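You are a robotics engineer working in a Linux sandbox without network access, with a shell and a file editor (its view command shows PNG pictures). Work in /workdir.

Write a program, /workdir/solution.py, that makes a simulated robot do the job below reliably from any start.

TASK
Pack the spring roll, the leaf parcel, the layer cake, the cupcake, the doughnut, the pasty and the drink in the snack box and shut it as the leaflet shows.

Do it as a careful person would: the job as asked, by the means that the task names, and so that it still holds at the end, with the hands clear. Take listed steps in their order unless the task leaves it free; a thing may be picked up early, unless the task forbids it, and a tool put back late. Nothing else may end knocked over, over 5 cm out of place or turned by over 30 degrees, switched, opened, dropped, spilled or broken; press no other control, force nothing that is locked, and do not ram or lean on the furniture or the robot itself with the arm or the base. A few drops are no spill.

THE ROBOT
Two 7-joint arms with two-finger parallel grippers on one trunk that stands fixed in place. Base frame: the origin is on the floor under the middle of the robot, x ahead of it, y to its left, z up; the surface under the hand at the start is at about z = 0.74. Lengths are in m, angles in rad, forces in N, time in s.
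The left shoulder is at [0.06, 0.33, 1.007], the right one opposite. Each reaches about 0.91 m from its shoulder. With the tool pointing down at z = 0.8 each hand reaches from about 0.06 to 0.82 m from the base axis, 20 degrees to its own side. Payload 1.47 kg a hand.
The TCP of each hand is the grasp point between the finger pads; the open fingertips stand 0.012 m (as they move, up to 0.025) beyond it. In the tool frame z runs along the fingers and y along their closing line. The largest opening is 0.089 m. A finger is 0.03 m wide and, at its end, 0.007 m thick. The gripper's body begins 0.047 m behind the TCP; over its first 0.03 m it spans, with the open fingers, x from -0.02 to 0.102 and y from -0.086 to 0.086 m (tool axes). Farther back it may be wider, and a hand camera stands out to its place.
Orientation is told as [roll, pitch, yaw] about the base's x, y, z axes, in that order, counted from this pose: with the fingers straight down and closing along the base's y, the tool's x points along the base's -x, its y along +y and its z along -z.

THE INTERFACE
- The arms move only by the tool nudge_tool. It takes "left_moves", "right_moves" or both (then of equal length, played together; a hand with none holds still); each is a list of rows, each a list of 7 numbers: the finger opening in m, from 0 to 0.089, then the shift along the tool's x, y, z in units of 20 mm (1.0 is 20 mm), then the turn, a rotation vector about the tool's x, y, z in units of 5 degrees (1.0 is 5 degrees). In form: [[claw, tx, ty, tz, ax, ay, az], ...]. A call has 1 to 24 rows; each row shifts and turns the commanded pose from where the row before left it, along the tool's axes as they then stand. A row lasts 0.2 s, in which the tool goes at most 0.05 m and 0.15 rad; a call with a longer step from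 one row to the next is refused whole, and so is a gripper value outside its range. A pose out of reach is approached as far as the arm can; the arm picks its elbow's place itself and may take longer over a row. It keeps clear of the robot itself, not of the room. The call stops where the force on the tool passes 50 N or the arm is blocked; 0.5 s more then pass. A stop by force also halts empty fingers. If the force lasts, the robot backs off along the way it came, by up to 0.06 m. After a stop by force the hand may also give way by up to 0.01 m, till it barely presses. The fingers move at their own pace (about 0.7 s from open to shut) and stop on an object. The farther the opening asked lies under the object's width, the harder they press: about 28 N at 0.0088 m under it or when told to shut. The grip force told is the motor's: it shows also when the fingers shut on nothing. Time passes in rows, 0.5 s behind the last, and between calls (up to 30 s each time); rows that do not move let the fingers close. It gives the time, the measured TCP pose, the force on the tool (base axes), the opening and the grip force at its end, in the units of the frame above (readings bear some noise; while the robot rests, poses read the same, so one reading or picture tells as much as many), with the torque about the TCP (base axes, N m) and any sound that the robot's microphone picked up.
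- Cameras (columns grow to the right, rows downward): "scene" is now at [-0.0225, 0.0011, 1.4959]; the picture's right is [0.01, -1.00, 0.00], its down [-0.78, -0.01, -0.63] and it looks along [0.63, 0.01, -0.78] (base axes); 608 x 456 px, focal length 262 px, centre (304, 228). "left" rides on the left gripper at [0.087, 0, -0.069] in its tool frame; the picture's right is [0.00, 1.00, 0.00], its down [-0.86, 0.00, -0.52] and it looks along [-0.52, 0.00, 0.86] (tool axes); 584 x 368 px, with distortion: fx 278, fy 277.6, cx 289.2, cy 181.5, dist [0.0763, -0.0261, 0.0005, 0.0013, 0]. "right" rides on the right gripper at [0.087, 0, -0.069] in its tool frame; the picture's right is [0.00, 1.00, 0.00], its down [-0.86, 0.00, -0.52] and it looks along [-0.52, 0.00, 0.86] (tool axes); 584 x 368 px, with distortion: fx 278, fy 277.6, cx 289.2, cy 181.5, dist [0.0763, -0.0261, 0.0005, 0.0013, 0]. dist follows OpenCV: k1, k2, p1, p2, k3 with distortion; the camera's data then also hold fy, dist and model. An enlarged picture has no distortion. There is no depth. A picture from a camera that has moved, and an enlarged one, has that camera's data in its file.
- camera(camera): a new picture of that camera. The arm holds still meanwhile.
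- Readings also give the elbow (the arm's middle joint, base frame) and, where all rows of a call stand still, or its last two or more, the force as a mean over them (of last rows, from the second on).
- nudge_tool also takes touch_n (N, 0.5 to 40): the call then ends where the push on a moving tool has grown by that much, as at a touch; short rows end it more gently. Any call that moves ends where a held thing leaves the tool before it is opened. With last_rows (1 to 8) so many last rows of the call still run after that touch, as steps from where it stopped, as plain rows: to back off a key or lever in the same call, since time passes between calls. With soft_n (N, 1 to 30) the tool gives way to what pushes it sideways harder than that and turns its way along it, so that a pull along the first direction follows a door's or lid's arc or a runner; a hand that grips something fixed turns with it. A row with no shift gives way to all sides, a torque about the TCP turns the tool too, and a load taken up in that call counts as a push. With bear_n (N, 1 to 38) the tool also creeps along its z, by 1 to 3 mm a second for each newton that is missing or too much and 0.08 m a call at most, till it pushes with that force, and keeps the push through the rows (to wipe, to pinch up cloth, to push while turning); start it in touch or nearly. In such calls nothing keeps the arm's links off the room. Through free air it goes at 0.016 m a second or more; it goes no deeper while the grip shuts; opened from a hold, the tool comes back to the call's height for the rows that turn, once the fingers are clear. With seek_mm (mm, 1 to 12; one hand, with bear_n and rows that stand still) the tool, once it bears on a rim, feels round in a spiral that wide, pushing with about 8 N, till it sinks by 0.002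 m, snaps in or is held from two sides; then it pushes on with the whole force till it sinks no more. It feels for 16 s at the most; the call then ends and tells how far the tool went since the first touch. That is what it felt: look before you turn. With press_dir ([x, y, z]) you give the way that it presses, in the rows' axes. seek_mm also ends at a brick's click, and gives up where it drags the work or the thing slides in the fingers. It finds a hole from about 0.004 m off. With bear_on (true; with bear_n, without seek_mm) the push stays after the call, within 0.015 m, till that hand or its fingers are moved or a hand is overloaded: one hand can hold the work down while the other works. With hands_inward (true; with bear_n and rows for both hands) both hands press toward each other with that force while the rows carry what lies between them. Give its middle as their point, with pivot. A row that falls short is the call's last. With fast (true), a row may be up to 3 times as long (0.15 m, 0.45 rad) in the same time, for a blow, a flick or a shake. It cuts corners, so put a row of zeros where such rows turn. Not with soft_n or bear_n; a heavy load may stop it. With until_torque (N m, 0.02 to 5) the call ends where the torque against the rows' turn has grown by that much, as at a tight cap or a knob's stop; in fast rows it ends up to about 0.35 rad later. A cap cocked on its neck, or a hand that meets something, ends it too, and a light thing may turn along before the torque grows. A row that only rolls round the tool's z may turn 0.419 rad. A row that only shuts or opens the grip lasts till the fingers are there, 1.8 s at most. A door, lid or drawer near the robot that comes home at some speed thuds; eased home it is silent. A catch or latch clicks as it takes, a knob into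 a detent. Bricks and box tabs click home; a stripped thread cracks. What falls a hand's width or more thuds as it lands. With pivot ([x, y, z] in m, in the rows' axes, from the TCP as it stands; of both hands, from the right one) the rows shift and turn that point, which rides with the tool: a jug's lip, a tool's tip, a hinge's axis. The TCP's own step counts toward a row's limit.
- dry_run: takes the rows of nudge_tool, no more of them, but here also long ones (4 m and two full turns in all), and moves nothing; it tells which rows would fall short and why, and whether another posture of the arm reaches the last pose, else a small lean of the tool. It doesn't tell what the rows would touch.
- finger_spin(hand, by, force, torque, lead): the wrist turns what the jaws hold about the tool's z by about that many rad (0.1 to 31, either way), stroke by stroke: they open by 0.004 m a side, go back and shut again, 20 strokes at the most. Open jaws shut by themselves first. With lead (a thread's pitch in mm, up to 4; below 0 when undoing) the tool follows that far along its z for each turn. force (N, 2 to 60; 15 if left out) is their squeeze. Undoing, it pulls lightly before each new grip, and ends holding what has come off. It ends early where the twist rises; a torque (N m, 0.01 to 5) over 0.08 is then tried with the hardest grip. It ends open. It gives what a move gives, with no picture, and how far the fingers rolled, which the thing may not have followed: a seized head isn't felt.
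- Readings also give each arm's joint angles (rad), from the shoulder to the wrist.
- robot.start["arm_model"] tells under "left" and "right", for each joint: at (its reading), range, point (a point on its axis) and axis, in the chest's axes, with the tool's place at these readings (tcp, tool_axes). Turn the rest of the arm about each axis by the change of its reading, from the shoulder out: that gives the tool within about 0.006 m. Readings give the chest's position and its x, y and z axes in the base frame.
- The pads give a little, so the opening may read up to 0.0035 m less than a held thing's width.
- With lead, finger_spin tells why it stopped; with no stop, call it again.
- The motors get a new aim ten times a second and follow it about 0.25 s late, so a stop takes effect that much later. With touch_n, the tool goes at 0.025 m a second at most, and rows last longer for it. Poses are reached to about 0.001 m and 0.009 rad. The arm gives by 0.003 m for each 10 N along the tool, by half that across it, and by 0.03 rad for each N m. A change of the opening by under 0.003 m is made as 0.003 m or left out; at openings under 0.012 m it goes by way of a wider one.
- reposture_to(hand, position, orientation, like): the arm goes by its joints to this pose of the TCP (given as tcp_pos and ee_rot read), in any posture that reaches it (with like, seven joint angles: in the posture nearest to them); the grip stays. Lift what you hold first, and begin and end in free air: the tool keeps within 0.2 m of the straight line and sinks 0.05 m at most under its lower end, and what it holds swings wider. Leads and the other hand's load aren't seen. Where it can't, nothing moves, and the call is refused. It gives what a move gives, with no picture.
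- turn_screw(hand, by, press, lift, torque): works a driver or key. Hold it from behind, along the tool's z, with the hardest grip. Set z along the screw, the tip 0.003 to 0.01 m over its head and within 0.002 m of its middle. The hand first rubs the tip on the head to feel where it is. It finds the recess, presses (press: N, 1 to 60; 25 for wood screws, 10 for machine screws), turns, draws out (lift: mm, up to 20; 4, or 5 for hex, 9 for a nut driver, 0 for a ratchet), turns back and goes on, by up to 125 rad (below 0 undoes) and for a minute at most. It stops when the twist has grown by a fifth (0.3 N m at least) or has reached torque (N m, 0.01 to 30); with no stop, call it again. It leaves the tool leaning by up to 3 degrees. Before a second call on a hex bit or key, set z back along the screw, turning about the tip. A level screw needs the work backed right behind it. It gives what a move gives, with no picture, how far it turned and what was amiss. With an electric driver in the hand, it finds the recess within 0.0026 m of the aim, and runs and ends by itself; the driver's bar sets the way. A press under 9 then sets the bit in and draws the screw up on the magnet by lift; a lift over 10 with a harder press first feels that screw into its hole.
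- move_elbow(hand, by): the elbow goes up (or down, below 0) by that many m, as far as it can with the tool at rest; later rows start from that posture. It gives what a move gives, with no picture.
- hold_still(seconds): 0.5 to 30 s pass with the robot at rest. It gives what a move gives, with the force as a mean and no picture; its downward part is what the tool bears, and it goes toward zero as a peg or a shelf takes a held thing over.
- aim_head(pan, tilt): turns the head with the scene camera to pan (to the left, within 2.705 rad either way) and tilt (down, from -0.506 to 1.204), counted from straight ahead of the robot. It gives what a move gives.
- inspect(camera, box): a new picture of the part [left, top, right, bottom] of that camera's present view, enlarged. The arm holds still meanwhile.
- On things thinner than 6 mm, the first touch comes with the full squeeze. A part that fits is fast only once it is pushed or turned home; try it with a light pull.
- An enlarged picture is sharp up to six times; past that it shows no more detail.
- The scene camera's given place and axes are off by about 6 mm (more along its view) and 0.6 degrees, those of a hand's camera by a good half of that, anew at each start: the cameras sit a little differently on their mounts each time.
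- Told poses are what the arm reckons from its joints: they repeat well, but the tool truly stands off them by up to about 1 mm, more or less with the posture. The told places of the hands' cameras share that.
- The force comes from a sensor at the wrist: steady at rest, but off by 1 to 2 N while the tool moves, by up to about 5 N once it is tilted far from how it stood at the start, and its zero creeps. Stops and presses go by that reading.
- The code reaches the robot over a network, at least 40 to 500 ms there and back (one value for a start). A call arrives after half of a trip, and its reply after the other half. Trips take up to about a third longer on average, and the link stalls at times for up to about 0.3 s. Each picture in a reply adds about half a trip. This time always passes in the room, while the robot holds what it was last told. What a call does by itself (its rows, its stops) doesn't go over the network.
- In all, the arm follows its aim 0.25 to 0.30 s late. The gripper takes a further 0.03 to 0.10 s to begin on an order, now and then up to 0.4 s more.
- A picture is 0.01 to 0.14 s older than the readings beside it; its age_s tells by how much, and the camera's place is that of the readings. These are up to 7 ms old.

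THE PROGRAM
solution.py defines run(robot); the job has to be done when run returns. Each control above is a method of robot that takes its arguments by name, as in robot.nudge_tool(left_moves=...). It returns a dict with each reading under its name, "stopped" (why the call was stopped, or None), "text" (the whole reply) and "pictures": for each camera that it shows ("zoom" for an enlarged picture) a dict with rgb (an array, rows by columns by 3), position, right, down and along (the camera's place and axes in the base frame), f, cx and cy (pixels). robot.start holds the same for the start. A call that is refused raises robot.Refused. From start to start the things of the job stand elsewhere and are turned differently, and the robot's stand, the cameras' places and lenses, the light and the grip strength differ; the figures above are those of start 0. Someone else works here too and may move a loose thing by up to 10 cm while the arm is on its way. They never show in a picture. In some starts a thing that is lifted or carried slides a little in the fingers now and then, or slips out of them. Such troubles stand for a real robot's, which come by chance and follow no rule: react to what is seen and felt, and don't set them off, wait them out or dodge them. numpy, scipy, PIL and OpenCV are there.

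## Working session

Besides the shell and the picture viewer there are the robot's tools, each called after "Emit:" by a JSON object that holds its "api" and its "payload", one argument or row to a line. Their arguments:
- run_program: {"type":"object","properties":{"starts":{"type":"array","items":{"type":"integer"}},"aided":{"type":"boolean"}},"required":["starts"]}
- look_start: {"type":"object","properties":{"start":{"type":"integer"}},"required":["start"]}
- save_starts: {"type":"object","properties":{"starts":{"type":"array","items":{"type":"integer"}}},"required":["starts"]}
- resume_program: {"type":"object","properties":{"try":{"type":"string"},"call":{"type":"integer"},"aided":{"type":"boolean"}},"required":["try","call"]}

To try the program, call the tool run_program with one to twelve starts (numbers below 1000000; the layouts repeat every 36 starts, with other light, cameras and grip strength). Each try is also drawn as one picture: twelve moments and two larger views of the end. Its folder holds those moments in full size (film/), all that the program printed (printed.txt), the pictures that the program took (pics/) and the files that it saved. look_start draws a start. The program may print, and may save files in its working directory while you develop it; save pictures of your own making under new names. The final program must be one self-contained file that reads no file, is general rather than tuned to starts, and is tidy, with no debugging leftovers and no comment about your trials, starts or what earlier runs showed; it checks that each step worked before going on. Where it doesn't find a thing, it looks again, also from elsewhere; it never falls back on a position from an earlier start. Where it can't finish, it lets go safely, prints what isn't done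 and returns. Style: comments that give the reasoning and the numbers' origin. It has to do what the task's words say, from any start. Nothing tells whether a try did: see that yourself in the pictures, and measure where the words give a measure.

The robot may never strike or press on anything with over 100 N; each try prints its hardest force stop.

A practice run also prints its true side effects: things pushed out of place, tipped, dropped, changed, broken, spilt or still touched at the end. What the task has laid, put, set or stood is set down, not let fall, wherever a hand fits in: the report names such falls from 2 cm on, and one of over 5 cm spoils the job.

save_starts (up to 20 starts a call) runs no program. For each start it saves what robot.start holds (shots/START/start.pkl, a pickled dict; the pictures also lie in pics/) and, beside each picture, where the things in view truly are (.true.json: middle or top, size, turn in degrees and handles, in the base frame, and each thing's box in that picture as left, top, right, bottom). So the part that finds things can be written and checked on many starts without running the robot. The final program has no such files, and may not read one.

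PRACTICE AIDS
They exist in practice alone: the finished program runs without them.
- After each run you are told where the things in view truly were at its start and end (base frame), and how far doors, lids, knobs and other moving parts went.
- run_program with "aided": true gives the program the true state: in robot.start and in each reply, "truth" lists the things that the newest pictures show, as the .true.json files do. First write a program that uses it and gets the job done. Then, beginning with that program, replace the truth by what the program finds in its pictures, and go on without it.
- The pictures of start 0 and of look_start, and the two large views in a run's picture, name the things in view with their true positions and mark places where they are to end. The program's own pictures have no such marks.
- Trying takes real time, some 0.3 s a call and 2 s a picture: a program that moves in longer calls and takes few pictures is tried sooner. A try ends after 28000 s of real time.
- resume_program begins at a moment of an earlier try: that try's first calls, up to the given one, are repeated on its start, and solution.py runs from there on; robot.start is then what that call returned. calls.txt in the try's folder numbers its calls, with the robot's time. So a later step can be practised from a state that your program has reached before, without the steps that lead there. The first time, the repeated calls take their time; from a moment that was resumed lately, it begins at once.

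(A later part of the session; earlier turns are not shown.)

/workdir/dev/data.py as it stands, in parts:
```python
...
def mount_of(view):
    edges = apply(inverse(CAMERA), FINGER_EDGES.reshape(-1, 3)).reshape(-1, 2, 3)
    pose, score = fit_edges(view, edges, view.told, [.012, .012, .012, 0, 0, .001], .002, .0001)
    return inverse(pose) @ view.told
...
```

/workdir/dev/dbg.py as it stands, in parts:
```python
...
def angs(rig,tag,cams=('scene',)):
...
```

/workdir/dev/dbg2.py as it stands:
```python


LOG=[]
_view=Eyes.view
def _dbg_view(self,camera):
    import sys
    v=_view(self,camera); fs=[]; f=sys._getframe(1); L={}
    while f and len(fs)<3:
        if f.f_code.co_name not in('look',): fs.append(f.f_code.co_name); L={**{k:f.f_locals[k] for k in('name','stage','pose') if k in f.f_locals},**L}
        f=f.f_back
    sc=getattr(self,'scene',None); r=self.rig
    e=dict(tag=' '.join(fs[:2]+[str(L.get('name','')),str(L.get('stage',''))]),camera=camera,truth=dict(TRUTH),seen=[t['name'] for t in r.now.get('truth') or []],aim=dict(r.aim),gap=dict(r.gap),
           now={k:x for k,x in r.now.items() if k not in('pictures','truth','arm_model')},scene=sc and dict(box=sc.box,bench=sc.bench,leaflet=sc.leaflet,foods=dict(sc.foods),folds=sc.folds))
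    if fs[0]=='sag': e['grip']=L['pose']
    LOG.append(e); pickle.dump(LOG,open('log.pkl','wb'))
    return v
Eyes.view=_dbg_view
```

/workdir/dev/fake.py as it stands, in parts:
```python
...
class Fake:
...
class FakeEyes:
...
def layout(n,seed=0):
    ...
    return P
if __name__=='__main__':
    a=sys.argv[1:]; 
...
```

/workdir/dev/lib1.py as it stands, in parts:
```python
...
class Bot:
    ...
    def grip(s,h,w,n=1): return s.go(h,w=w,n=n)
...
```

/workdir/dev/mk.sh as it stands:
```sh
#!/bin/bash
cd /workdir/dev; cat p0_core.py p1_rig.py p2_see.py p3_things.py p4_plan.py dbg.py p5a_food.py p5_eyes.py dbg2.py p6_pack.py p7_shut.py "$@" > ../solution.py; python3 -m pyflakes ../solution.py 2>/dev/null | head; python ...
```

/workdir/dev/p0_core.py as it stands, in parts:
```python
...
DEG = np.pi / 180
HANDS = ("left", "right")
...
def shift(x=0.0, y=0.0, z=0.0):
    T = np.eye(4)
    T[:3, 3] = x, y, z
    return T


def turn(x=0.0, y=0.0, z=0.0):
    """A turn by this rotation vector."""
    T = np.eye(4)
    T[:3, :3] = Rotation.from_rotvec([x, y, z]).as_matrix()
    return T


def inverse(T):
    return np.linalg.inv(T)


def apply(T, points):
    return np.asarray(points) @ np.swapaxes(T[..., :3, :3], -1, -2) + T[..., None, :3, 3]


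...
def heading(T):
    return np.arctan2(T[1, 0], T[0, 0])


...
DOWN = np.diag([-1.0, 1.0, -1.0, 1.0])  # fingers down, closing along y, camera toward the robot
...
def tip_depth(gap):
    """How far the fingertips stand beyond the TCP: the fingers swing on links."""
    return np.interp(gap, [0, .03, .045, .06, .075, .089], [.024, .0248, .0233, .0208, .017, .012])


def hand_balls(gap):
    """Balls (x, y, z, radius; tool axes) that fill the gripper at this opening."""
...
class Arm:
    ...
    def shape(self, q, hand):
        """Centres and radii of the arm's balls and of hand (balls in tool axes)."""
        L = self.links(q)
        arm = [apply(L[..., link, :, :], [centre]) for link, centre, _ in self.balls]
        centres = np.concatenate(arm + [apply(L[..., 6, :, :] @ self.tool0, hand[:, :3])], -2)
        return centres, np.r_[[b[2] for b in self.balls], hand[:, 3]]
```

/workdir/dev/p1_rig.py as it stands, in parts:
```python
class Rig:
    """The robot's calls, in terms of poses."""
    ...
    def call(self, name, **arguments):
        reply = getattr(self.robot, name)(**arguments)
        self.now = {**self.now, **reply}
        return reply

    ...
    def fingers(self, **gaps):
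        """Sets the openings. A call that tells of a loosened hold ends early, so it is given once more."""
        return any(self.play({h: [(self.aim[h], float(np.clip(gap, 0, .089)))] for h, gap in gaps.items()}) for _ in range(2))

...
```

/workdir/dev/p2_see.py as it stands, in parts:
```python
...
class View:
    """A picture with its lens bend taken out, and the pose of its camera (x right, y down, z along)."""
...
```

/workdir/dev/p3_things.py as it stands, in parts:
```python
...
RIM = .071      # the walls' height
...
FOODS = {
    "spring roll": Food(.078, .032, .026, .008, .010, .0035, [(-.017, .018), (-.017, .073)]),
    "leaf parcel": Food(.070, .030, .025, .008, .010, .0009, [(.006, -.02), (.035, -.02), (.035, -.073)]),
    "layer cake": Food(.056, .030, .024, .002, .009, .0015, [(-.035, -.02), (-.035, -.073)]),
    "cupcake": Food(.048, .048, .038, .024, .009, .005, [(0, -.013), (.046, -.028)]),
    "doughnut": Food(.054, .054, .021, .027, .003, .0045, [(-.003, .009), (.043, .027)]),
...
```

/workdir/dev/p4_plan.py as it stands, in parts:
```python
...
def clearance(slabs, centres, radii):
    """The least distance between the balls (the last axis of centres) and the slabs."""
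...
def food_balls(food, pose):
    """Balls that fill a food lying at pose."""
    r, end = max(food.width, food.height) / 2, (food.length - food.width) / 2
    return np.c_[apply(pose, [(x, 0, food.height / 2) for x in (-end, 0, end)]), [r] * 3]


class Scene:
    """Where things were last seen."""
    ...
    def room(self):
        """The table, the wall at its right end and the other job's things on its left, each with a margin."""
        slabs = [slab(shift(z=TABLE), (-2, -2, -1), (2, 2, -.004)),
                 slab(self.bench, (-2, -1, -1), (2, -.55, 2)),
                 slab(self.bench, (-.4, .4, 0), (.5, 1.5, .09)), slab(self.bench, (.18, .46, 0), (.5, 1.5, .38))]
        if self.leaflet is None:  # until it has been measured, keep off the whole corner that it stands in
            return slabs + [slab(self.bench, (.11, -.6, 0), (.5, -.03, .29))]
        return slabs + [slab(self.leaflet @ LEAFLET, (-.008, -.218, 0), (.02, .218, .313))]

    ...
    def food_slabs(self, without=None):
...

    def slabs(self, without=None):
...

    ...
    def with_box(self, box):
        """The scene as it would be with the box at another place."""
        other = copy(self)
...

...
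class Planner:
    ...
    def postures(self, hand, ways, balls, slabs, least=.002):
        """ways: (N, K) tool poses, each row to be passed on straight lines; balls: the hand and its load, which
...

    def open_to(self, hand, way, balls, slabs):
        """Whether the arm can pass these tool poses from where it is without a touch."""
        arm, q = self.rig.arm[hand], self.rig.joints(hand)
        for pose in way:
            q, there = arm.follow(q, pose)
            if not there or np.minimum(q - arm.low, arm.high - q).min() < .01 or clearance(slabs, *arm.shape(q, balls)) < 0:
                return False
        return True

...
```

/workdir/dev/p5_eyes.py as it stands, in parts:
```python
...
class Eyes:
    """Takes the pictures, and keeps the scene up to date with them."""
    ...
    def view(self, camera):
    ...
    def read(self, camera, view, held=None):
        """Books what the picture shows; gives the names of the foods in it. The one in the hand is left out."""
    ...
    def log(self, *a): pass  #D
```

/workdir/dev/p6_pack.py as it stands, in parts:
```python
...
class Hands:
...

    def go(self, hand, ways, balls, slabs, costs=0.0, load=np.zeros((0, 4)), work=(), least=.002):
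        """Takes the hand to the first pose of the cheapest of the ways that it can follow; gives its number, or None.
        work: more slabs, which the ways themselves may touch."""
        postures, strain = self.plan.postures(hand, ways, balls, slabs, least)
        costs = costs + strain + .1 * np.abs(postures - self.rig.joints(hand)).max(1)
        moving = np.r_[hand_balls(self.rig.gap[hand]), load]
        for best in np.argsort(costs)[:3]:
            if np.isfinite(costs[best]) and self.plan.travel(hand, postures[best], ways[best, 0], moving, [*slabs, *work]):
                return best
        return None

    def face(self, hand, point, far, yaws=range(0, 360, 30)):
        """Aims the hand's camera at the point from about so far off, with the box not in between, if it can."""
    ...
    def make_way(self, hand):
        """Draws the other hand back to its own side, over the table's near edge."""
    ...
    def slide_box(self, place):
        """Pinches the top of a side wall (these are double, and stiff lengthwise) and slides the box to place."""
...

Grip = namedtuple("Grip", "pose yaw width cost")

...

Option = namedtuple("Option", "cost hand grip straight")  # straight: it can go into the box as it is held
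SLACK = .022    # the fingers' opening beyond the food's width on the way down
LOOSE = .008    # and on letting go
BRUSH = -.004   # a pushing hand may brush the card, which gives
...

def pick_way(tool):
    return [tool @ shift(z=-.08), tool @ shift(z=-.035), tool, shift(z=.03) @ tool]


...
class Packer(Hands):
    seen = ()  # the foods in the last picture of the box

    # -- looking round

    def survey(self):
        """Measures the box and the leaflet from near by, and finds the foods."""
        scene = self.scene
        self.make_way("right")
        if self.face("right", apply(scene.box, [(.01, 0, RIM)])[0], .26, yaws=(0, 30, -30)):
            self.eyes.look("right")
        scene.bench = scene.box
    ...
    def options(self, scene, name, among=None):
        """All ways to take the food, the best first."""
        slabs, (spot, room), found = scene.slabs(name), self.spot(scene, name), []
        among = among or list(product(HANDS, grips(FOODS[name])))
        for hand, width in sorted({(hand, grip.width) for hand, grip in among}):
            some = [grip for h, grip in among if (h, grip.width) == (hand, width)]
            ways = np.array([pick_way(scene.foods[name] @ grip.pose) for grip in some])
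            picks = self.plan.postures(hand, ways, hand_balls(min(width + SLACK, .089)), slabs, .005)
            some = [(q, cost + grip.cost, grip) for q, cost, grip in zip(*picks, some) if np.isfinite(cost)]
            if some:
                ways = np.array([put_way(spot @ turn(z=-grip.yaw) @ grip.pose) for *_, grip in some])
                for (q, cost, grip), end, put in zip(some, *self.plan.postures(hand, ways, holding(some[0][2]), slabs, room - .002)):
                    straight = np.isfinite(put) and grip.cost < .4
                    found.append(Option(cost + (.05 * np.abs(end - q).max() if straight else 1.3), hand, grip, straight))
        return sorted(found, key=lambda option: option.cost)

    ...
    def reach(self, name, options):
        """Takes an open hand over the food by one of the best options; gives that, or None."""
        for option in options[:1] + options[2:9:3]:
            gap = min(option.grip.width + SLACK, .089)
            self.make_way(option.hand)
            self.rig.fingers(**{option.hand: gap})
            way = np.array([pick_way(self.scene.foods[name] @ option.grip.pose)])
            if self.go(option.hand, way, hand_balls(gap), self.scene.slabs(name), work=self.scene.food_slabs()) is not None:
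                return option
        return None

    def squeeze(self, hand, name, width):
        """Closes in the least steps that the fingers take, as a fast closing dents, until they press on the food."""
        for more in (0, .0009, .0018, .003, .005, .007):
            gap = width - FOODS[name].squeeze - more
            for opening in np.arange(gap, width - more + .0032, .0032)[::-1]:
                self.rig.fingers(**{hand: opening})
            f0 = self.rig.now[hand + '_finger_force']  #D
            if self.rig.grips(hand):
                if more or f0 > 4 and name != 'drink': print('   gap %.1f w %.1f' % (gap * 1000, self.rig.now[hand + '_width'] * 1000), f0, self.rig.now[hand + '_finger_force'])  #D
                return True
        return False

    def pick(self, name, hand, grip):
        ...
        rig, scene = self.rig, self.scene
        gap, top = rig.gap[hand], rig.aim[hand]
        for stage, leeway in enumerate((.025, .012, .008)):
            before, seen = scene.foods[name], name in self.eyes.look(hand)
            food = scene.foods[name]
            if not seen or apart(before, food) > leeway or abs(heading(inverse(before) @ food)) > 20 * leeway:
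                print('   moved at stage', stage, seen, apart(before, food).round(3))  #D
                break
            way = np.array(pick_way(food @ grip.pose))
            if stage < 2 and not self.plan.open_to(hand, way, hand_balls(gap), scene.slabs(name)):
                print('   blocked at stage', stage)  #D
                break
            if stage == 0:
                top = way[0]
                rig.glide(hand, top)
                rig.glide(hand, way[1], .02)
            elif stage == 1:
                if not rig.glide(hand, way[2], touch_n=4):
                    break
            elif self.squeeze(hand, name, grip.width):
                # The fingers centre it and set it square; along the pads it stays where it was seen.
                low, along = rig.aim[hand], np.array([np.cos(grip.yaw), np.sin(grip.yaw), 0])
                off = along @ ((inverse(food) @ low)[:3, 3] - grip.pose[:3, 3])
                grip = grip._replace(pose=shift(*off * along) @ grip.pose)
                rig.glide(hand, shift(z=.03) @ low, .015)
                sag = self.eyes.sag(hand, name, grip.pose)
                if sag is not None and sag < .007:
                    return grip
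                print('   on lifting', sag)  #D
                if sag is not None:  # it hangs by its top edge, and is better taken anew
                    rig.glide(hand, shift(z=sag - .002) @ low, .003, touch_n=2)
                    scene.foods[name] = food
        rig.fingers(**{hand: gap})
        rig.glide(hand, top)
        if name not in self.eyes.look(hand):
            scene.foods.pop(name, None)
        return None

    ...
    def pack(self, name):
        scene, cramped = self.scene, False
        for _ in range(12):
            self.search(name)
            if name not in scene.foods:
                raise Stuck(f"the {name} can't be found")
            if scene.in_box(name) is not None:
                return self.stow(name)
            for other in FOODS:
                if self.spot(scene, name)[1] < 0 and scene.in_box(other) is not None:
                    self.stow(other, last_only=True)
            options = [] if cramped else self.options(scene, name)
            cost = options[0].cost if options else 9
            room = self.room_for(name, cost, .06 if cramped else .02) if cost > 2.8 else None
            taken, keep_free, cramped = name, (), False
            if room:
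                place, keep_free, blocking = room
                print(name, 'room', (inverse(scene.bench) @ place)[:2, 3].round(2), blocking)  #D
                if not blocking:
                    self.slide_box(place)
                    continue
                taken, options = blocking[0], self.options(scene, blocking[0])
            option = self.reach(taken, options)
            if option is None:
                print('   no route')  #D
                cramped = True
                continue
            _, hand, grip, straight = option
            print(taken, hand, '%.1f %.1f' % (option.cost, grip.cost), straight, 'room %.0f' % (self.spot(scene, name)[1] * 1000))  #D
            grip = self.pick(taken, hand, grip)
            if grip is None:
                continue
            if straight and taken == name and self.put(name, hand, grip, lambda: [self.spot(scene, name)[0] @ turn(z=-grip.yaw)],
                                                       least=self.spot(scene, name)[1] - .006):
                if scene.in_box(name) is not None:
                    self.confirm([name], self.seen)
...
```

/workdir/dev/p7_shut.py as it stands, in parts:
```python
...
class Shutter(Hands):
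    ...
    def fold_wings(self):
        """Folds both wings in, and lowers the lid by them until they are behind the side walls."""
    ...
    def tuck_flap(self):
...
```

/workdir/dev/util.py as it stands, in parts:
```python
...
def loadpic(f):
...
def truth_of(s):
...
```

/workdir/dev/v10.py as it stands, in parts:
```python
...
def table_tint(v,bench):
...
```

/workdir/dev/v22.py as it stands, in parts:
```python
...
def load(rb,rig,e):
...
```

Emit:
{"api": "run_program", "payload": {
  "starts": [10,9],
  "aided": true
}}

```text
start 10: the program ran to its end; ended at 178 s after 100 calls; force stops 0; side effects: none; picture: runs/034_start10/film.png
truly, at the start (base frame, m): spring roll middle [0.682, -0.231, 0.753], turned -31.0 degrees; snack box inside top [0.609, -0.04, 0.742], turned -90.0 degrees; leaf parcel middle [0.551, -0.241, 0.752], turned 134.0 degrees; cupcake middle [0.513, 0.318, 0.759], turned 37.0 degrees; doughnut middle [0.767, 0.133, 0.751], turned 86.0 degrees; pasty middle [0.632, 0.154, 0.75], turned -42.0 degrees; drink middle [0.884, 0.165, 0.76], turned -145.0 degrees; snack box middle [0.605, -0.04, 0.741], turned -90.0 degrees; snack box tuck flap middle [0.679, -0.04, 0.988], turned to 0.0 degrees (shut 90.0, open 0.0); snack box right lid wing middle [0.679, -0.164, 0.886], turned to 0.0 degrees (shut 90.0, open 0.0); snack box right wall top middle [0.605, -0.144, 0.811], turned to 90.0 degrees (shut 90.0, open 0.0); snack box right front ear middle [0.565, -0.143, 0.774], turned to 89.6 degrees (shut 90.0, open 0.0); snack box lid middle [0.679, -0.04, 0.883], turned to 0.0 degrees (shut 90.0, open 0.0); snack box front wall middle [0.532, -0.04, 0.776], turned to 90.0 degrees (shut 90.0, open 0.0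); snack box right outer wall middle [0.605, -0.146, 0.776], turned to 89.6 degrees (shut 90.0, open 0.0); snack box right inner wall middle [0.605, -0.141, 0.776], turned to 90.0 degrees (shut 90.0, open 0.0)
truly, at the end (base frame, m): spring roll middle [0.588, 0.073, 0.755], turned 2.0 degrees; snack box inside top [0.61, 0.002, 0.742], turned -89.0 degrees; leaf parcel middle [0.642, -0.07, 0.754], turned -179.0 degrees; cupcake middle [0.513, 0.318, 0.759], turned 37.0 degrees; doughnut middle [0.767, 0.133, 0.751], turned 86.0 degrees; pasty middle [0.632, 0.154, 0.75], turned -42.0 degrees; drink middle [0.884, 0.165, 0.76], turned -145.0 degrees; snack box middle [0.606, 0.002, 0.741], turned -89.0 degrees; snack box tuck flap middle [0.679, 0.002, 0.988], turned to 0.0 degrees (shut 90.0, open 0.0); snack box lid middle [0.679, 0.002, 0.883], turned to -0.0 degrees (shut 90.0, open 0.0); snack box right lid wing middle [0.68, -0.122, 0.886], turned to -0.0 degrees (shut 90.0, open 0.0); snack box right wall top middle [0.607, -0.102, 0.811], turned to 90.1 degrees (shut 90.0, open 0.0); snack box front wall middle [0.532, 0.001, 0.776], turned to 90.0 degrees (shut 90.0, open 0.0); snack box right inner wall middle [0.606, -0.1, 0.776], turned to 90.2 degrees (shut 90.0, open 0.0); snack box right outer wall middle [0.607, -0.105, 0.776], turned to 89.7 degrees (shut 90.0, open 0.0); snack box right front ear middle [0.567, -0.102, 0.774], turned to 89.6 degrees (shut 90.0, open 0.0)
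truly, parts that move: snack box tuck flap turns from 90 (shut) to 0 (open) degrees: 0 at the start, 0 to 0 on the way, 0 at the end; snack box right lid wing turns from 90 (shut) to 0 (open) degrees: 0 at the start, 0 to 0 on the way, -0 at the end; snack box right wall top turns from 90 (shut) to 0 (open) degrees: 90 at the start, 90 to 90.1 on the way, 90.1 at the end; snack box right front ear turns from 90 (shut) to 0 (open) degrees: 89.6 at the start, 89.6 to 89.7 on the way, 89.6 at the end; snack box lid turns from 90 (shut) to 0 (open) degrees: 0 at the start, 0 to 0 on the way, -0 at the end; snack box front wall turns from 90 (shut) to 0 (open) degrees: 90 at the start, 90 to 90 on the way, 90 at the end; snack box right outer wall turns from 90 (shut) to 0 (open) degrees: 89.6 at the start, 89.6 to 89.9 on the way, 89.7 at the end; snack box right inner wall turns from 90 (shut) to 0 (open) degrees: 90 at the start, 90 to 90.3 on the way, 90.2 at the end
leaflet [ 0.215 -0.388] -0.8 0.33
survey t15 box [2. 0.] spri 3 leaf 2 laye 2 cupc 3 doug 5 past 5 drin 4
spring roll room [0.   0.04] []
  wall 0.0068
spring roll right 0.8 0.0 True room 3
   set [-18  17] 1  t77   pushed [-18  71] 3  t90
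leaf parcel right 0.9 0.0 True room 3
   set [  5 -20] 1  t129   pushed [ 36 -20] 0  t142
   pushed [ 35 -73] 1  t158
   no route
   no route
   no route
   no route
   no route
   no route
   no route
   no route
   no route
   no route
   no route
   no route
Stopped, as the layer cake didn't get into the box. Not packed: layer cake, cupcake, doughnut, pasty, drink. The box isn't shut.

start 9: the program ran to its end; ended at 558 s after 336 calls; force stops 0; side effects: none; picture: runs/034_start9/film.png
truly, at the start (base frame, m): spring roll middle [0.602, -0.168, 0.753], turned -64.0 degrees; snack box inside top [0.559, 0.01, 0.742], turned -90.0 degrees; leaf parcel middle [0.577, -0.31, 0.752], turned 2.0 degrees; layer cake middle [0.392, 0.013, 0.752], turned 143.0 degrees; cupcake middle [0.718, -0.094, 0.759], turned 43.0 degrees; doughnut middle [0.702, 0.332, 0.751], turned 45.0 degrees; pasty middle [0.532, 0.259, 0.75], turned -66.0 degrees; snack box middle [0.555, 0.01, 0.741], turned -90.0 degrees; snack box right lid wing middle [0.629, -0.114, 0.886], turned to 0.0 degrees (shut 90.0, open 0.0); snack box right wall top middle [0.555, -0.094, 0.811], turned to 90.0 degrees (shut 90.0, open 0.0); snack box right front ear middle [0.515, -0.093, 0.774], turned to 89.6 degrees (shut 90.0, open 0.0); snack box tuck flap middle [0.629, 0.01, 0.988], turned to 0.0 degrees (shut 90.0, open 0.0); snack box right outer wall middle [0.555, -0.096, 0.776], turned to 89.6 degrees (shut 90.0, open 0.0); snack box right inner wall middle [0.555, -0.091, 0.776], turned to 90.0 degrees (shut 90.0, open 0.0); snack box lid middle [0.629, 0.01, 0.883], turned to 0.0 degrees (shut 90.0, open 0.0); snack box front wall middle [0.481, 0.01, 0.776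], turned to 90.0 degrees (shut 90.0, open 0.0)
truly, at the end (base frame, m): short teal divider middle [0.485, 0.505, 0.768], turned -90.0 degrees; long white divider middle [0.525, 0.505, 0.768], turned -90.0 degrees; snack box left wall top middle [0.562, 0.118, 0.811], turned to 89.8 degrees (shut 90.0, open 0.0); divider rack middle [0.525, 0.505, 0.75], turned -90.0 degrees; snack box right wall top middle [0.56, -0.089, 0.811], turned to 90.4 degrees (shut 90.0, open 0.0); snack box left lid wing middle [0.559, 0.112, 0.784], turned to 89.0 degrees (shut 90.0, open 0.0); long white divider middle [0.565, 0.505, 0.768], turned -90.0 degrees; snack box left outer wall middle [0.562, 0.12, 0.776], turned to 89.6 degrees (shut 90.0, open 0.0); snack box right lid wing middle [0.557, -0.084, 0.784], turned to 88.5 degrees (shut 90.0, open 0.0); snack box right outer wall middle [0.56, -0.092, 0.776], turned to 89.6 degrees (shut 90.0, open 0.0); snack box right inner wall middle [0.56, -0.087, 0.776], turned to 89.6 degrees (shut 90.0, open 0.0); snack box tuck flap middle [0.489, 0.015, 0.779], turned to 90.6 degrees (shut 90.0, open 0.0); snack box front wall middle [0.487, 0.015, 0.776], turned to 89.2 degrees (shut 90.0, open 0.0); snack box lid middle [0.561, 0.014, 0.811], turned to 89.0 degrees (shut 90.0, open 0.0)
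truly, parts that move: snack box right lid wing turns from 90 (shut) to 0 (open) degrees: 0 at the start, -0.2 to 93.8 on the way, 88.5 at the end; snack box right wall top turns from 90 (shut) to 0 (open) degrees: 90 at the start, 90 to 90.6 on the way, 90.4 at the end; snack box right front ear turns from 90 (shut) to 0 (open) degrees: 89.6 at the start, 89.6 to 89.7 on the way, 89.6 at the end; snack box tuck flap turns from 90 (shut) to 0 (open) degrees: 0 at the start, 0 to 124.5 on the way, 90.6 at the end; snack box right outer wall turns from 90 (shut) to 0 (open) degrees: 89.6 at the start, 89.6 to 89.8 on the way, 89.6 at the end; snack box right inner wall turns from 90 (shut) to 0 (open) degrees: 90 at the start, 89.6 to 90.1 on the way, 89.6 at the end; snack box lid turns from 90 (shut) to 0 (open) degrees: 0 at the start, -0.4 to 89 on the way, 89 at the end; snack box front wall turns from 90 (shut) to 0 (open) degrees: 90 at the start, 89.2 to 90 on the way, 89.2 at the end
leaflet [ 0.198 -0.38 ] 3.2 0.32
survey t26 box [1. 1.] spri 2 leaf 1 laye 1 cupc 2 doug 3 past 2 drin 2
spring roll room [0.   0.08] []
  wall 0.0068
spring roll right 0.9 0.0 True room 3
   set [-16  19] 1  t84   pushed [-17  73] 2  t96
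leaf parcel right 1.0 0.0 True room 3
   set [  5 -19] 0  t137   pushed [ 36 -21] -3  t149
   pushed [ 36 -72] 1  t165
layer cake right 1.0 0.0 True room 3
   set [-33 -19] 1  t199   pushed [-33 -74] -3  t211
cupcake right 0.8 0.0 True room 3
   sag 0.002 over -0.002
   set [ -3 -11]   t252   pushed [ 45 -26]   t265
doughnut left 1.2 0.0 True room 3
   sag 0.004 over -0.003
   set [-4 11]   t312   pushed [44 29]   true+[-2. -1.] t325
pasty left 1.2 0.0 True room 3
   set [-26  21] 2  t367
drink left 2.6 0.8 False room 3
drink left 0.5 0.0 True room 3
   sag 0.002 over -0.002
   set [-27 -25]   t454
  wall 0.0068
wings [lid 39.4] lid None flap 0.0 LW 94.8 RW 93.8 box [0.558, 0.014, 0.741] -91.0 0 F [0.3, 2.1, -0.4] [0.6, -3.0, 3.7]
free [lid 90.0] lid 89.0 flap 90.6 LW 89.0 RW 88.5 box [0.561, 0.014, 0.741] -91.0 0 F [-0.1, 0.1, -0.6] [-0.2, 0.7, 0.2]
All seven are in the box, and it is shut.
```

```bash
cd /workdir/dev; cat > t14.py <<'E'
from util import *
src=open('fake.py').read(); exec(src[:src.index("if __name__")])
n=10; R=Fake(n); rig=Rig(R); sc=layout(n); P=Packer(rig,FakeEyes(sc,None))
L=pickle.load(open('/workdir/runs/034_start10/log.pkl','rb'))[-1]; S=L['scene']
sc.box,sc.bench,sc.leaflet,sc.foods=S['box'],S['bench'],S['leaflet'],S['foods']
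name='layer cake'; print(sc.foods[name][:3,3],heading(sc.foods[name])/DEG,L['truth'][name])
boxless=sc.with_box(shift(z=-1)@sc.box)
O=P.options(boxless,name); print(len(O),[(round(o.cost,1),o.hand,round(o.grip.cost,2),round(o.grip.yaw/DEG)) for o in O[:10]])
nl=copy(boxless); nl.leaflet=shift(z=-2)@nl.leaflet
O=P.options(nl,name); print(len(O),[(round(o.cost,1),o.hand,round(o.grip.cost,2),round(o.grip.yaw/DEG)) for o in O[:10]])
among=[(o.hand,o.grip) for o in P.options(boxless,name)[:40]]
for du in np.arange(0,-.21,-.04):
    print(du,[ (lambda o:round(o[0].cost,1) if o else None)(P.options(sc.with_box(sc.bench@shift(du,dv)),name,among)) for dv in np.arange(-.12,.21,.04)])
print({k:(inverse(sc.bench)@v)[:2,3].round(3) for k,v in sc.foods.items()})
E
python3 t14.py
```

```text
[ 0.8806 -0.1502  0.74  ] 41.68747939260674 {'name': 'layer cake', 'centre': [0.879, -0.15, 0.752], 'size': [0.056, 0.03, 0.024], 'yaw': 42.0, 'tilt': 0, 'foot_top_z': [0.74, 0.764]}
0 []
14 [(np.float64(3.1), 'right', 0.8, 180), (np.float64(3.1), 'right', 0.8, 0), (np.float64(3.2), 'right', 0.98, 0), (np.float64(4.3), 'right', 2.04, 180), (np.float64(4.4), 'right', 1.49, 180), (np.float64(4.4), 'right', 1.49, 0), (np.float64(4.5), 'right', 2.22, 180), (np.float64(5.7), 'right', 2.73, 180), (np.float64(5.9), 'right', 2.85, 180), (np.float64(5.9), 'right', 2.85, 0)]
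0.0 [None, None, None, None, None, None, None, None, None]
-0.04 [None, None, None, None, None, None, None, None, None]
-0.08 [None, None, None, None, None, None, None, None, None]
-0.12 [None, None, None, None, None, None, None, None, None]
-0.16 [None, None, None, None, None, None, None, None, None]
-0.2 [None, None, None, None, None, None, None, None, None]
{'leaf parcel': array([ 0.036, -0.032]), 'spring roll': array([-0.018,  0.112]), 'drink': array([0.277, 0.199]), 'cupcake': array([-0.091,  0.356]), 'pasty': array([0.025, 0.189]), 'doughnut': array([0.159, 0.167]), 'layer cake': array([ 0.273, -0.113])}
```

View /workdir/runs/034_start10/film/11_178s.png

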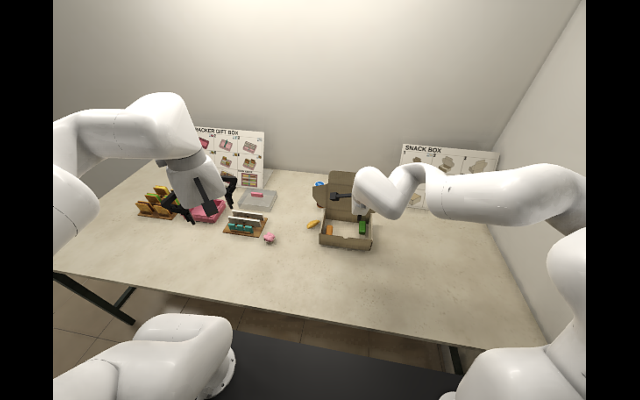

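```bash
cd /workdir/dev; python3 - <<'E'
s=open('p6_pack.py').read()
def rep(a,b,new):
    global s
    i=s.index(a); j=s.index(b,i); s=s[:i]+new+s[j:]
rep('Grip = namedtuple','Option = namedtuple','''Grip = namedtuple("Grip", "pose yaw width skew gap cost")


def grips(food):
    """Ways to hold a food: the tool's pose in its axes, the width between the fingers, the angle by which they turn it
    as they close, their opening on the way down, and how ill the grip suits."""
    if food.length == food.width:
        choices = [(yaw, 0, 0, 0, food.width) for yaw in range(0, 360, 15)]
    else:  # across it: in its middle or a little short of that, with a sideways lean, or askew; else by its ends
        choices = [(yaw, *way, food.width) for yaw in (0, 180) for way in
                   [(0, 0, 0), (0, .009, 0)] + [(roll, 0, 0) for roll in (-10, 10, -18, 18)] + [(0, 0, skew) for skew in (-20, 20, -35, 35)]]
        choices += [(yaw, 0, 0, 0, food.length) for yaw in (90, 270)]
    for (yaw, roll, short, skew, width), pitch in product(choices, (0, -10, 10, -20, 20, -30, 30, -40, 40, -52, 52)):
        T = turn(z=yaw * DEG) @ shift(-short) @ turn(y=pitch * DEG) @ turn(x=roll * DEG) @ DOWN
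        # The pads' middle line goes through the food's middle, and their lowest corner is at the height of tips.
        tips = (.003 if roll else food.tips) + .016 * abs(np.sin(pitch * DEG)) + (width / 2 + .012) * abs(T[2, 1])
        pads = (tips + food.height) / 2
        T[:3, 3] += [0, 0, pads] + T[:3, 2] * ((tips - pads) / T[2, 2] - tip_depth(width))
        gap = min(width / np.cos(skew * DEG) + .032 * abs(np.tan(skew * DEG)) + .022, .089)  # the pads are 0.032 wide
        yield Grip(T, yaw * DEG, width, skew * DEG, gap, abs(pitch) / 50 + (abs(pitch) > 45) + (roll / 12) ** 2 + 20 * short
                   + abs(skew) / 15 + 2 * (width > food.width))


''')
s=s.replace("SLACK = .022    # the fingers' opening beyond the food's width on the way down\nLOOSE = .008    # and on letting go","LOOSE = .008    # the fingers' opening beyond the food's width on letting go")
s=s.replace('''def pick_way(tool):
''','''def pick_way(food, grip):
    tool = food @ turn(z=grip.skew) @ grip.pose
''')
s=s.replace('''for hand, width in sorted({(hand, grip.width) for hand, grip in among}):
            some = [grip for h, grip in among if (h, grip.width) == (hand, width)]
            ways = np.array([pick_way(scene.foods[name] @ grip.pose) for grip in some])
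            picks = self.plan.postures(hand, ways, hand_balls(min(width + SLACK, .089)), slabs, .005)''','''for hand, gap in sorted({(hand, grip.gap) for hand, grip in among}):
            some = [grip for h, grip in among if (h, grip.gap) == (hand, gap)]
            ways = np.array([pick_way(scene.foods[name], grip) for grip in some])
            picks = self.plan.postures(hand, ways, hand_balls(gap), slabs, .005)''')
s=s.replace("            gap = min(option.grip.width + SLACK, .089)\n","            gap = option.grip.gap\n")
s=s.replace("pick_way(self.scene.foods[name] @ option.grip.pose)","pick_way(self.scene.foods[name], option.grip)").replace("pick_way(food @ grip.pose)","pick_way(food, grip)")
s=s.replace("off = along @ ((inverse(food) @ low)[:3, 3]","off = along @ ((inverse(food @ turn(z=grip.skew)) @ low)[:3, 3]")
s=s.replace("scene.foods[name] = food\n","scene.foods[name] = food @ turn(z=grip.skew)\n")
s=s.replace("elif self.squeeze(hand, name, grip.width):","elif self.squeeze(hand, name, grip):")
s=s.replace('''    def squeeze(self, hand, name, width):
        """Closes in the least steps that the fingers take, as a fast closing dents, until they press on the food."""
''','''    def squeeze(self, hand, name, grip):
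        """Closes in the least steps that the fingers take, as a fast closing dents, until they press on the food."""
        width = grip.width
        for opening in np.arange(width + .009, grip.gap - .012, .006)[::-1] if grip.skew else ():
            self.rig.fingers(**{hand: opening})
''')
open('p6_pack.py','w').write(s)
E
python3 t14.py 2>&1 | head -9
cat > t15.py <<'E'
from util import *
src=open('fake.py').read(); exec(src[:src.index("if __name__")])
rng=np.random.default_rng(int(sys.argv[1])); 
for n in range(int(sys.argv[1]),36,2):
    R=Fake(n); rig=Rig(R); sc=layout(n); P=Packer(rig,FakeEyes(sc,None)); th=truth_of(n); b=sc.with_box(shift(z=-1)@sc.box); b.foods=dict(sc.foods)
    for name in FOODS:
        if name not in th: continue
        X=sc.foods[name]; d=min(np.hypot(X[0,3]-.06,X[1,3]-y) for y in(-.33,.33)); B=food_balls(FOODS[name],X); cl=clearance(sc.room()[1:],B[:,:3],B[:,3])
        if d<.72 and cl>.12: continue
        O=P.options(b,name); c=O[0].cost if O else 9
        if c>3: print(n,name,X[:2,3],round(heading(X)/DEG),'reach %.2f clear %.3f'%(d,cl),'cost %.1f'%c,len(O),O and (O[0].hand,round(O[0].grip.cost,1),round(O[0].grip.skew/DEG)))
E
(python3 t15.py 0 >/tmp/a.txt 2>&1 & python3 t15.py 1 >/tmp/b.txt 2>&1; wait); sort -n /tmp/a.txt /tmp/b.txt
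```

```text
[ 0.8806 -0.1502  0.74  ] 41.68747939260674 {'name': 'layer cake', 'centre': [0.879, -0.15, 0.752], 'size': [0.056, 0.03, 0.024], 'yaw': 42.0, 'tilt': 0, 'foot_top_z': [0.74, 0.764]}
0 []
20 [(np.float64(3.1), 'right', 0.8, 180), (np.float64(3.1), 'right', 0.8, 0), (np.float64(3.2), 'right', 0.98, 0), (np.float64(4.3), 'right', 2.13, 180), (np.float64(4.3), 'right', 2.13, 0), (np.float64(4.3), 'right', 2.04, 180), (np.float64(4.4), 'right', 1.49, 180), (np.float64(4.4), 'right', 1.49, 0), (np.float64(4.5), 'right', 2.22, 180), (np.float64(5.2), 'right', 3.13, 0)]
0.0 [None, None, None, None, None, None, None, None, None]
-0.04 [None, None, None, None, None, None, None, None, None]
-0.08 [None, None, None, None, None, None, None, None, None]
-0.12 [None, None, None, None, None, None, None, None, None]
-0.16 [None, None, None, None, None, None, None, None, None]
-0.2 [None, None, None, None, None, None, None, None, None]
4 cupcake [0.905 0.236] -101 reach 0.85 clear 0.150 cost 3.0 6 ('left', 0.8, 0)
7 pasty [0.796 0.249] 93 reach 0.74 clear 0.175 cost 3.7 52 ('left', 0.7, 0)
12 pasty [0.45  0.281] 20 reach 0.39 clear 0.056 cost 3.4 134 ('left', 0.8, 0)
17 doughnut [0.895 0.264] -36 reach 0.84 clear 0.119 cost 3.4 15 ('left', 0.8, 0)
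18 pasty [0.731 0.305] 129 reach 0.67 clear 0.023 cost 3.6 20 ('left', 1.3, -20)
19 pasty [0.853 0.211] -54 reach 0.80 clear 0.167 cost 3.2 31 ('left', 0.8, 0)
26 pasty [0.825 0.335] 95 reach 0.77 clear 0.039 cost 4.9 13 ('left', 2.9, -35)
31 leaf parcel [ 0.7   -0.182] -138 reach 0.66 clear 0.049 cost 3.3 61 ('right', 1.0, 0)
35 layer cake [ 0.69  -0.176] 76 reach 0.65 clear 0.013 cost 4.6 46 ('right', 2.4, 0)
```

```bash
cd /workdir/dev; python3 - <<'E'
s=open('p6_pack.py').read()
s=s.replace("gap = min(width / np.cos(skew * DEG) + .032 * abs(np.tan(skew * DEG)) + .022, .089)  # the pads are 0.032 wide",
"gap = min(width + .022 + .0005 * abs(skew), .089)  # the pads' corners take 0.7 mm a degree")
s=s.replace("picks = self.plan.postures(hand, ways, hand_balls(gap), slabs, .005)","picks = self.plan.postures(hand, ways, hand_balls(gap), slabs)")
s=s.replace("least=.002","least=.001")
open('p6_pack.py','w').write(s)
s=open('p4_plan.py').read()
s=s.replace("least=.002","least=.001").replace("clearance(slabs, *arm.shape(q, balls)) < 0:","clearance(slabs, *arm.shape(q, balls)) < -.002:")
s=s.replace("(-.008, -.218, 0), (.02, .218, .313)","(-.005, -.215, 0), (.02, .215, .313)")
open('p4_plan.py','w').write(s)
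E
python3 t14.py 2>&1 | head -9
cat > t16.py <<'E'
# coverage: random places, box away
from util import *
src=open('fake.py').read(); exec(src[:src.index("if __name__")])
rng=np.random.default_rng(int(sys.argv[1])); bad=0; N=0
for n in range(int(sys.argv[1]),36,2):
    R=Fake(n); rig=Rig(R); sc=layout(n); P=Packer(rig,FakeEyes(sc,None))
    for name in FOODS:
      for k in range(2):
        b=sc.with_box(shift(z=-1)@sc.box); b.foods=dict(sc.foods)
        for _ in range(100):
            a=rng.uniform(0,7); X=shift(*np.array([np.cos(a),np.sin(a)])*rng.uniform(.04,.1))@sc.foods[name]
            d=min(np.hypot(X[0,3]-.06,X[1,3]-y) for y in(-.33,.33)); B=food_balls(FOODS[name],X); cl=clearance(sc.slabs(name)[1:],B[:,:3],B[:,3])
            if cl>.01 and sc.box[0,3]-.33<X[0,3]: break
        b.foods[name]=X; N+=1
        O=P.options(b,name)
        if not O: bad+=1; print(n,name,X[:2,3].round(2),round(heading(X)/DEG),'reach %.2f'%d,'room %.3f'%clearance(sc.room()[1:],B[:,:3],B[:,3]),'foods %.3f'%clearance(sc.food_slabs(name),B[:,:3],B[:,3]))
print('bad',bad,'of',N)
E
(python3 t16.py 0 >/tmp/a.txt 2>&1 & python3 t16.py 1 >/tmp/b.txt 2>&1; wait); sort -n /tmp/a.txt /tmp/b.txt
```

```text
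[ 0.8806 -0.1502  0.74  ] 41.68747939260674 {'name': 'layer cake', 'centre': [0.879, -0.15, 0.752], 'size': [0.056, 0.03, 0.024], 'yaw': 42.0, 'tilt': 0, 'foot_top_z': [0.74, 0.764]}
3 [(np.float64(6.6), 'right', 3.13, 0), (np.float64(6.6), 'right', 3.13, 180), (np.float64(7.5), 'right', 4.37, 180)]
20 [(np.float64(2.9), 'right', 0.8, 180), (np.float64(2.9), 'right', 0.8, 0), (np.float64(3.1), 'right', 0.98, 0), (np.float64(3.9), 'right', 1.49, 180), (np.float64(3.9), 'right', 1.49, 0), (np.float64(4.1), 'right', 2.04, 180), (np.float64(4.2), 'right', 2.13, 180), (np.float64(4.2), 'right', 2.13, 0), (np.float64(4.3), 'right', 2.22, 180), (np.float64(5.1), 'right', 3.13, 0)]
0.0 [None, None, None, None, None, None, np.float64(6.6), np.float64(6.6), np.float64(6.6)]
-0.04 [None, None, None, None, None, np.float64(6.7), np.float64(6.6), np.float64(6.6), np.float64(6.6)]
-0.08 [None, None, None, None, None, np.float64(6.7), np.float64(6.6), np.float64(6.6), np.float64(6.6)]
-0.12 [None, None, None, None, np.float64(6.8), np.float64(6.7), np.float64(6.6), np.float64(6.6), np.float64(6.6)]
-0.16 [None, None, None, np.float64(6.8), np.float64(6.7), np.float64(6.6), np.float64(6.6), np.float64(6.6), np.float64(6.6)]
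-0.2 [np.float64(6.8), np.float64(6.8), np.float64(6.7), np.float64(6.6), np.float64(6.6), np.float64(6.6), np.float64(6.6), np.float64(6.6), np.float64(6.6)]
0 spring roll [ 0.85 -0.14] 15 reach 0.82 room 0.071 foods 0.226
bad 5 of 252
bad 7 of 252
1 doughnut [ 0.86 -0.17] 153 reach 0.81 room 0.030 foods 0.206
4 cupcake [0.93 0.14] -101 reach 0.89 room 0.243 foods 0.095
9 drink [ 0.85 -0.13] -142 reach 0.81 room 0.085 foods 0.083
10 layer cake [ 0.9  -0.09] -61 reach 0.87 room 0.107 foods 0.205
10 layer cake [ 0.92 -0.13] -61 reach 0.88 room 0.085 foods 0.207
14 leaf parcel [ 0.92 -0.01] 169 reach 0.92 room 0.119 foods 0.120
17 doughnut [0.95 0.3 ] -36 reach 0.90 room 0.088 foods 0.210
19 doughnut [ 0.87 -0.05] 112 reach 0.86 room 0.077 foods 0.164
21 leaf parcel [0.89 0.06] -104 reach 0.87 room 0.120 foods 0.080
31 doughnut [ 0.84 -0.26] -117 reach 0.79 room 0.071 foods 0.116
31 doughnut [ 0.87 -0.19] -117 reach 0.82 room 0.114 foods 0.112
```

```bash
cd /workdir/dev; python3 - <<'E'
s=open('p6_pack.py').read()
s=s.replace("    seen = ()  # the foods in the last picture of the box\n","    seen = ()     # the foods in the last picture of the box\n    least = .001  # the clearance that a pick needs\n")
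s=s.replace("picks = self.plan.postures(hand, ways, hand_balls(gap), slabs)","picks = self.plan.postures(hand, ways, hand_balls(gap), slabs, self.least)")
s=s.replace("            if self.go(option.hand, way, hand_balls(gap), self.scene.slabs(name), work=self.scene.food_slabs()) is not None:","            if self.go(option.hand, way, hand_balls(gap), self.scene.slabs(name), work=self.scene.food_slabs(), least=self.least) is not None:")
s=s.replace("self.plan.open_to(hand, way, hand_balls(gap), scene.slabs(name)):","self.plan.open_to(hand, way, hand_balls(gap), scene.slabs(name), self.least - .003):")
s=s.replace("        scene, cramped = self.scene, False\n","        scene, cramped, self.least = self.scene, False, Packer.least\n")
s=s.replace("cost = options[0].cost if options else 9","cost = options[0].cost if options else np.inf")
s=s.replace("taken, keep_free, cramped = name, (), False","taken, keep_free = name, ()")
s=s.replace('''                if not blocking:
                    self.slide_box(place)
''','''                if not blocking:
                    self.slide_box(place)
                    cramped = False
''')
s=s.replace('''            if option is None:
                print('   no route')  #D
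                cramped = True
                continue
''','''            cramped = option is None and bool(options) and not cramped
            if option is None:  # next, with the box elsewhere, or so close by things that the hand may brush them
                print('   no route')  #D
                self.least = max(self.least - .003, -.008)
                continue
''')
open('p6_pack.py','w').write(s)
s=open('p4_plan.py').read()
s=s.replace("def open_to(self, hand, way, balls, slabs):","def open_to(self, hand, way, balls, slabs, least):").replace("< -.002:","< least:")
open('p4_plan.py','w').write(s)
E
python3 fake.py "[10]" 0 1 2>&1 | cut -c1-120 | uniq -c | tail -22; cd ..; ls runs/034_start9/pics | sort -n | tail -5
```

```text
      1   wall 0.007
      1 spring roll right 0.7 0.0 True room 3
      1    set [-19  17] -1  t49   pushed [-16  72] -1  t61
      1 leaf parcel right 0.7 0.0 True room 3
      1    set [  1 -22] 1  t91   pushed [ 36 -18] -1  t102
      1    pushed [ 36 -73] -2  t117
      1 layer cake room [-0.2   0.08] []
      1   wall 0.007
      1 layer cake right 6.4 4.4 False room 3
      1 layer cake right 0.8 0.0 True room 3
      1    set [-37 -19] -3  t205   pushed [-35 -72] -5  t220
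      1 cupcake left 0.9 0.2 True room 3
      1    set [ -5 -12]   t260   pushed [ 43 -30]   t271
      1 doughnut left 1.1 0.2 True room 3
      1    set [-3  9]   t308   pushed [45 24]   t319
      1 pasty left 1.1 0.2 True room 3
      1    set [-26  19] 3  t355
      1 drink left 2.6 0.8 False room 2
      1 drink left 0.7 0.2 True room 2
      1    set [-12 -29]   t420
      1 
      1 10 ok t 420 calls 247 cpu 26 room 2 staged 2 nopush 0 !! 0 tight [2]
374_left.png
379_right.json
379_right.png
381_scene.json
381_scene.png
```

```bash
cd /workdir; ls runs/034_start9/pics/*.png | sort -t/ -k4 -n | tail -3; python3 mont.py pics/a.png 2 $(ls runs/034_start9/pics/*.png | sort -t/ -k4 -n | tail -3 | head -2)
```

```text
runs/034_start9/pics/374_left.png
runs/034_start9/pics/379_right.png
runs/034_start9/pics/381_scene.png
```

View /workdir/pics/a.png

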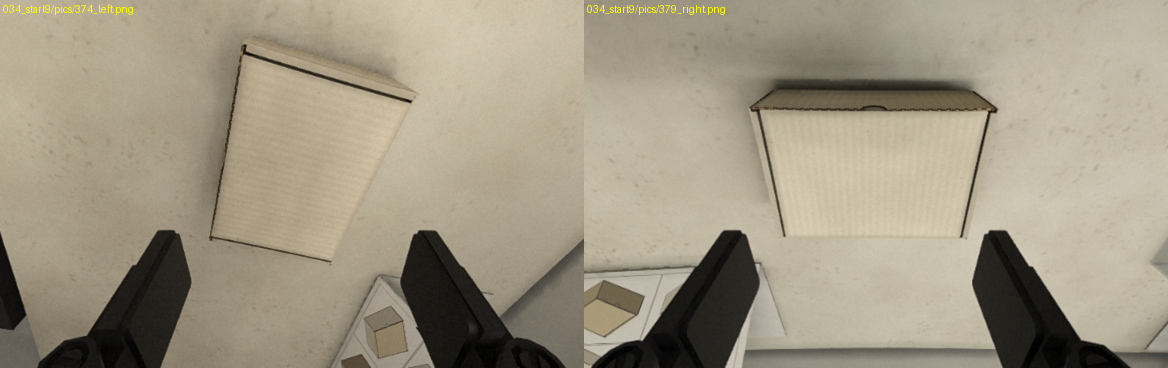

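```bash
cd /workdir; tail -42 runs/034_start9/calls.txt | cut -c1-90 | head -24; cat dev/e11.py
```

```text
295 472.5 s camera
296 475.7 s reposture_to
297 476.9 s nudge_tool
298 479.1 s reposture_to
299 481.2 s reposture_to
300 481.3 s camera
301 482.5 s camera
302 487.4 s nudge_tool
303 488.6 s nudge_tool
304 494.2 s nudge_tool
305 498.3 s nudge_tool
306 498.4 s camera
307 499.7 s nudge_tool
308 501.0 s nudge_tool
309 502.2 s nudge_tool
310 503.8 s reposture_to
311 507.2 s reposture_to
312 508.9 s reposture_to
313 510.4 s nudge_tool
314 511.4 s nudge_tool
315 512.7 s nudge_tool
316 513.7 s nudge_tool
317 516.2 s reposture_to
318 519.2 s reposture_to

def resumed(robot):
    rig=Rig(robot); rig.call('camera',camera='scene')
    eyes=Eyes.__new__(Eyes); eyes.rig=rig; eyes.scene=Scene(shift(.555,-.04,TABLE)); eyes.take(); eyes.log=[]; eyes.mount={k:np.eye(4) for k in HANDS+('scene',)}
    eyes.scene.leaflet=np.array([[0.9856, -0.1688, 0.0, 0.7071], [0.1688, 0.9856, 0.0, -0.3895], [0.0, 0.0, 1.0, 0.74], [0.0, 0.0, 0.0, 1.0]])
    return rig,eyes
def run(robot):
    rig,eyes=resumed(robot); S=Shutter(rig,eyes)
    S.fold_wings(); S.tuck_flap('left')
    rig.call('hold_still',seconds=10); angs(rig,'end')
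```

```bash
cd /workdir/dev; cat > res.py <<'E'

def resumed(robot,S):
    rig=Rig(robot); eyes=Eyes.__new__(Eyes); eyes.rig=rig; A=np.array
    eyes.scene=sc=Scene(A(S['box'])); sc.bench=A(S['bench']); sc.leaflet=A(S['leaflet']); sc.foods={k:A(v) for k,v in S['foods'].items()}; sc.folds=S['folds']
    eyes.mount={k:A(v) for k,v in S['mount'].items()}; eyes.table={k:A(v) for k,v in S['table'].items()}
    rig.call('camera',camera='scene')
    return rig,eyes
E
cat > state.py <<'E'
# state.py run time -> python literal of the scene at the last look before that time
from v10 import *
r,t=sys.argv[1],float(sys.argv[2]); L=[e for e in pickle.load(open(f'/workdir/runs/{r}/log.pkl','rb')) if e['now']['t']<=t+.01]; S=L[-1]['scene']
M={h:mount_of(View(loadpic(f'/workdir/runs/{r}/pics/000_{h}.png'))) for h in HANDS}; M['scene']=np.eye(4)
W={c:table_tint(View(loadpic(f'/workdir/runs/{r}/pics/000_{c}.png'),M[c]),S['bench']) for c in M}
f=lambda x:{k:f(v) for k,v in x.items()} if isinstance(x,dict) else np.round(np.array(x,float),6).tolist()
print('\nSTATE=',f(dict(S,mount=M,table=W)))
E
python3 state.py 034_start9 482.6 > st.py; cat > e14.py <<'E'
def run(robot):
    global FLAP_IN
    FLAP_IN=70*DEG
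    rig,eyes=resumed(robot,STATE); S=Shutter(rig,eyes)
    S.fold_wings(); S.tuck_flap()
    for hand in HANDS: S.make_way(hand)
    for hand,yaws in (("left",(-60,-45,-75)),("right",(0,))):
        rig.fingers(**{hand:.089})
        if S.face(hand, apply(S.scene.box, [(0, 0, RIM)])[0], .28, yaws): eyes.view(hand)
        S.make_way(HANDS[hand=="left"])
    angs(rig,'free')
E
./mk.sh res.py st.py e14.py
```

```text
(no output)
```

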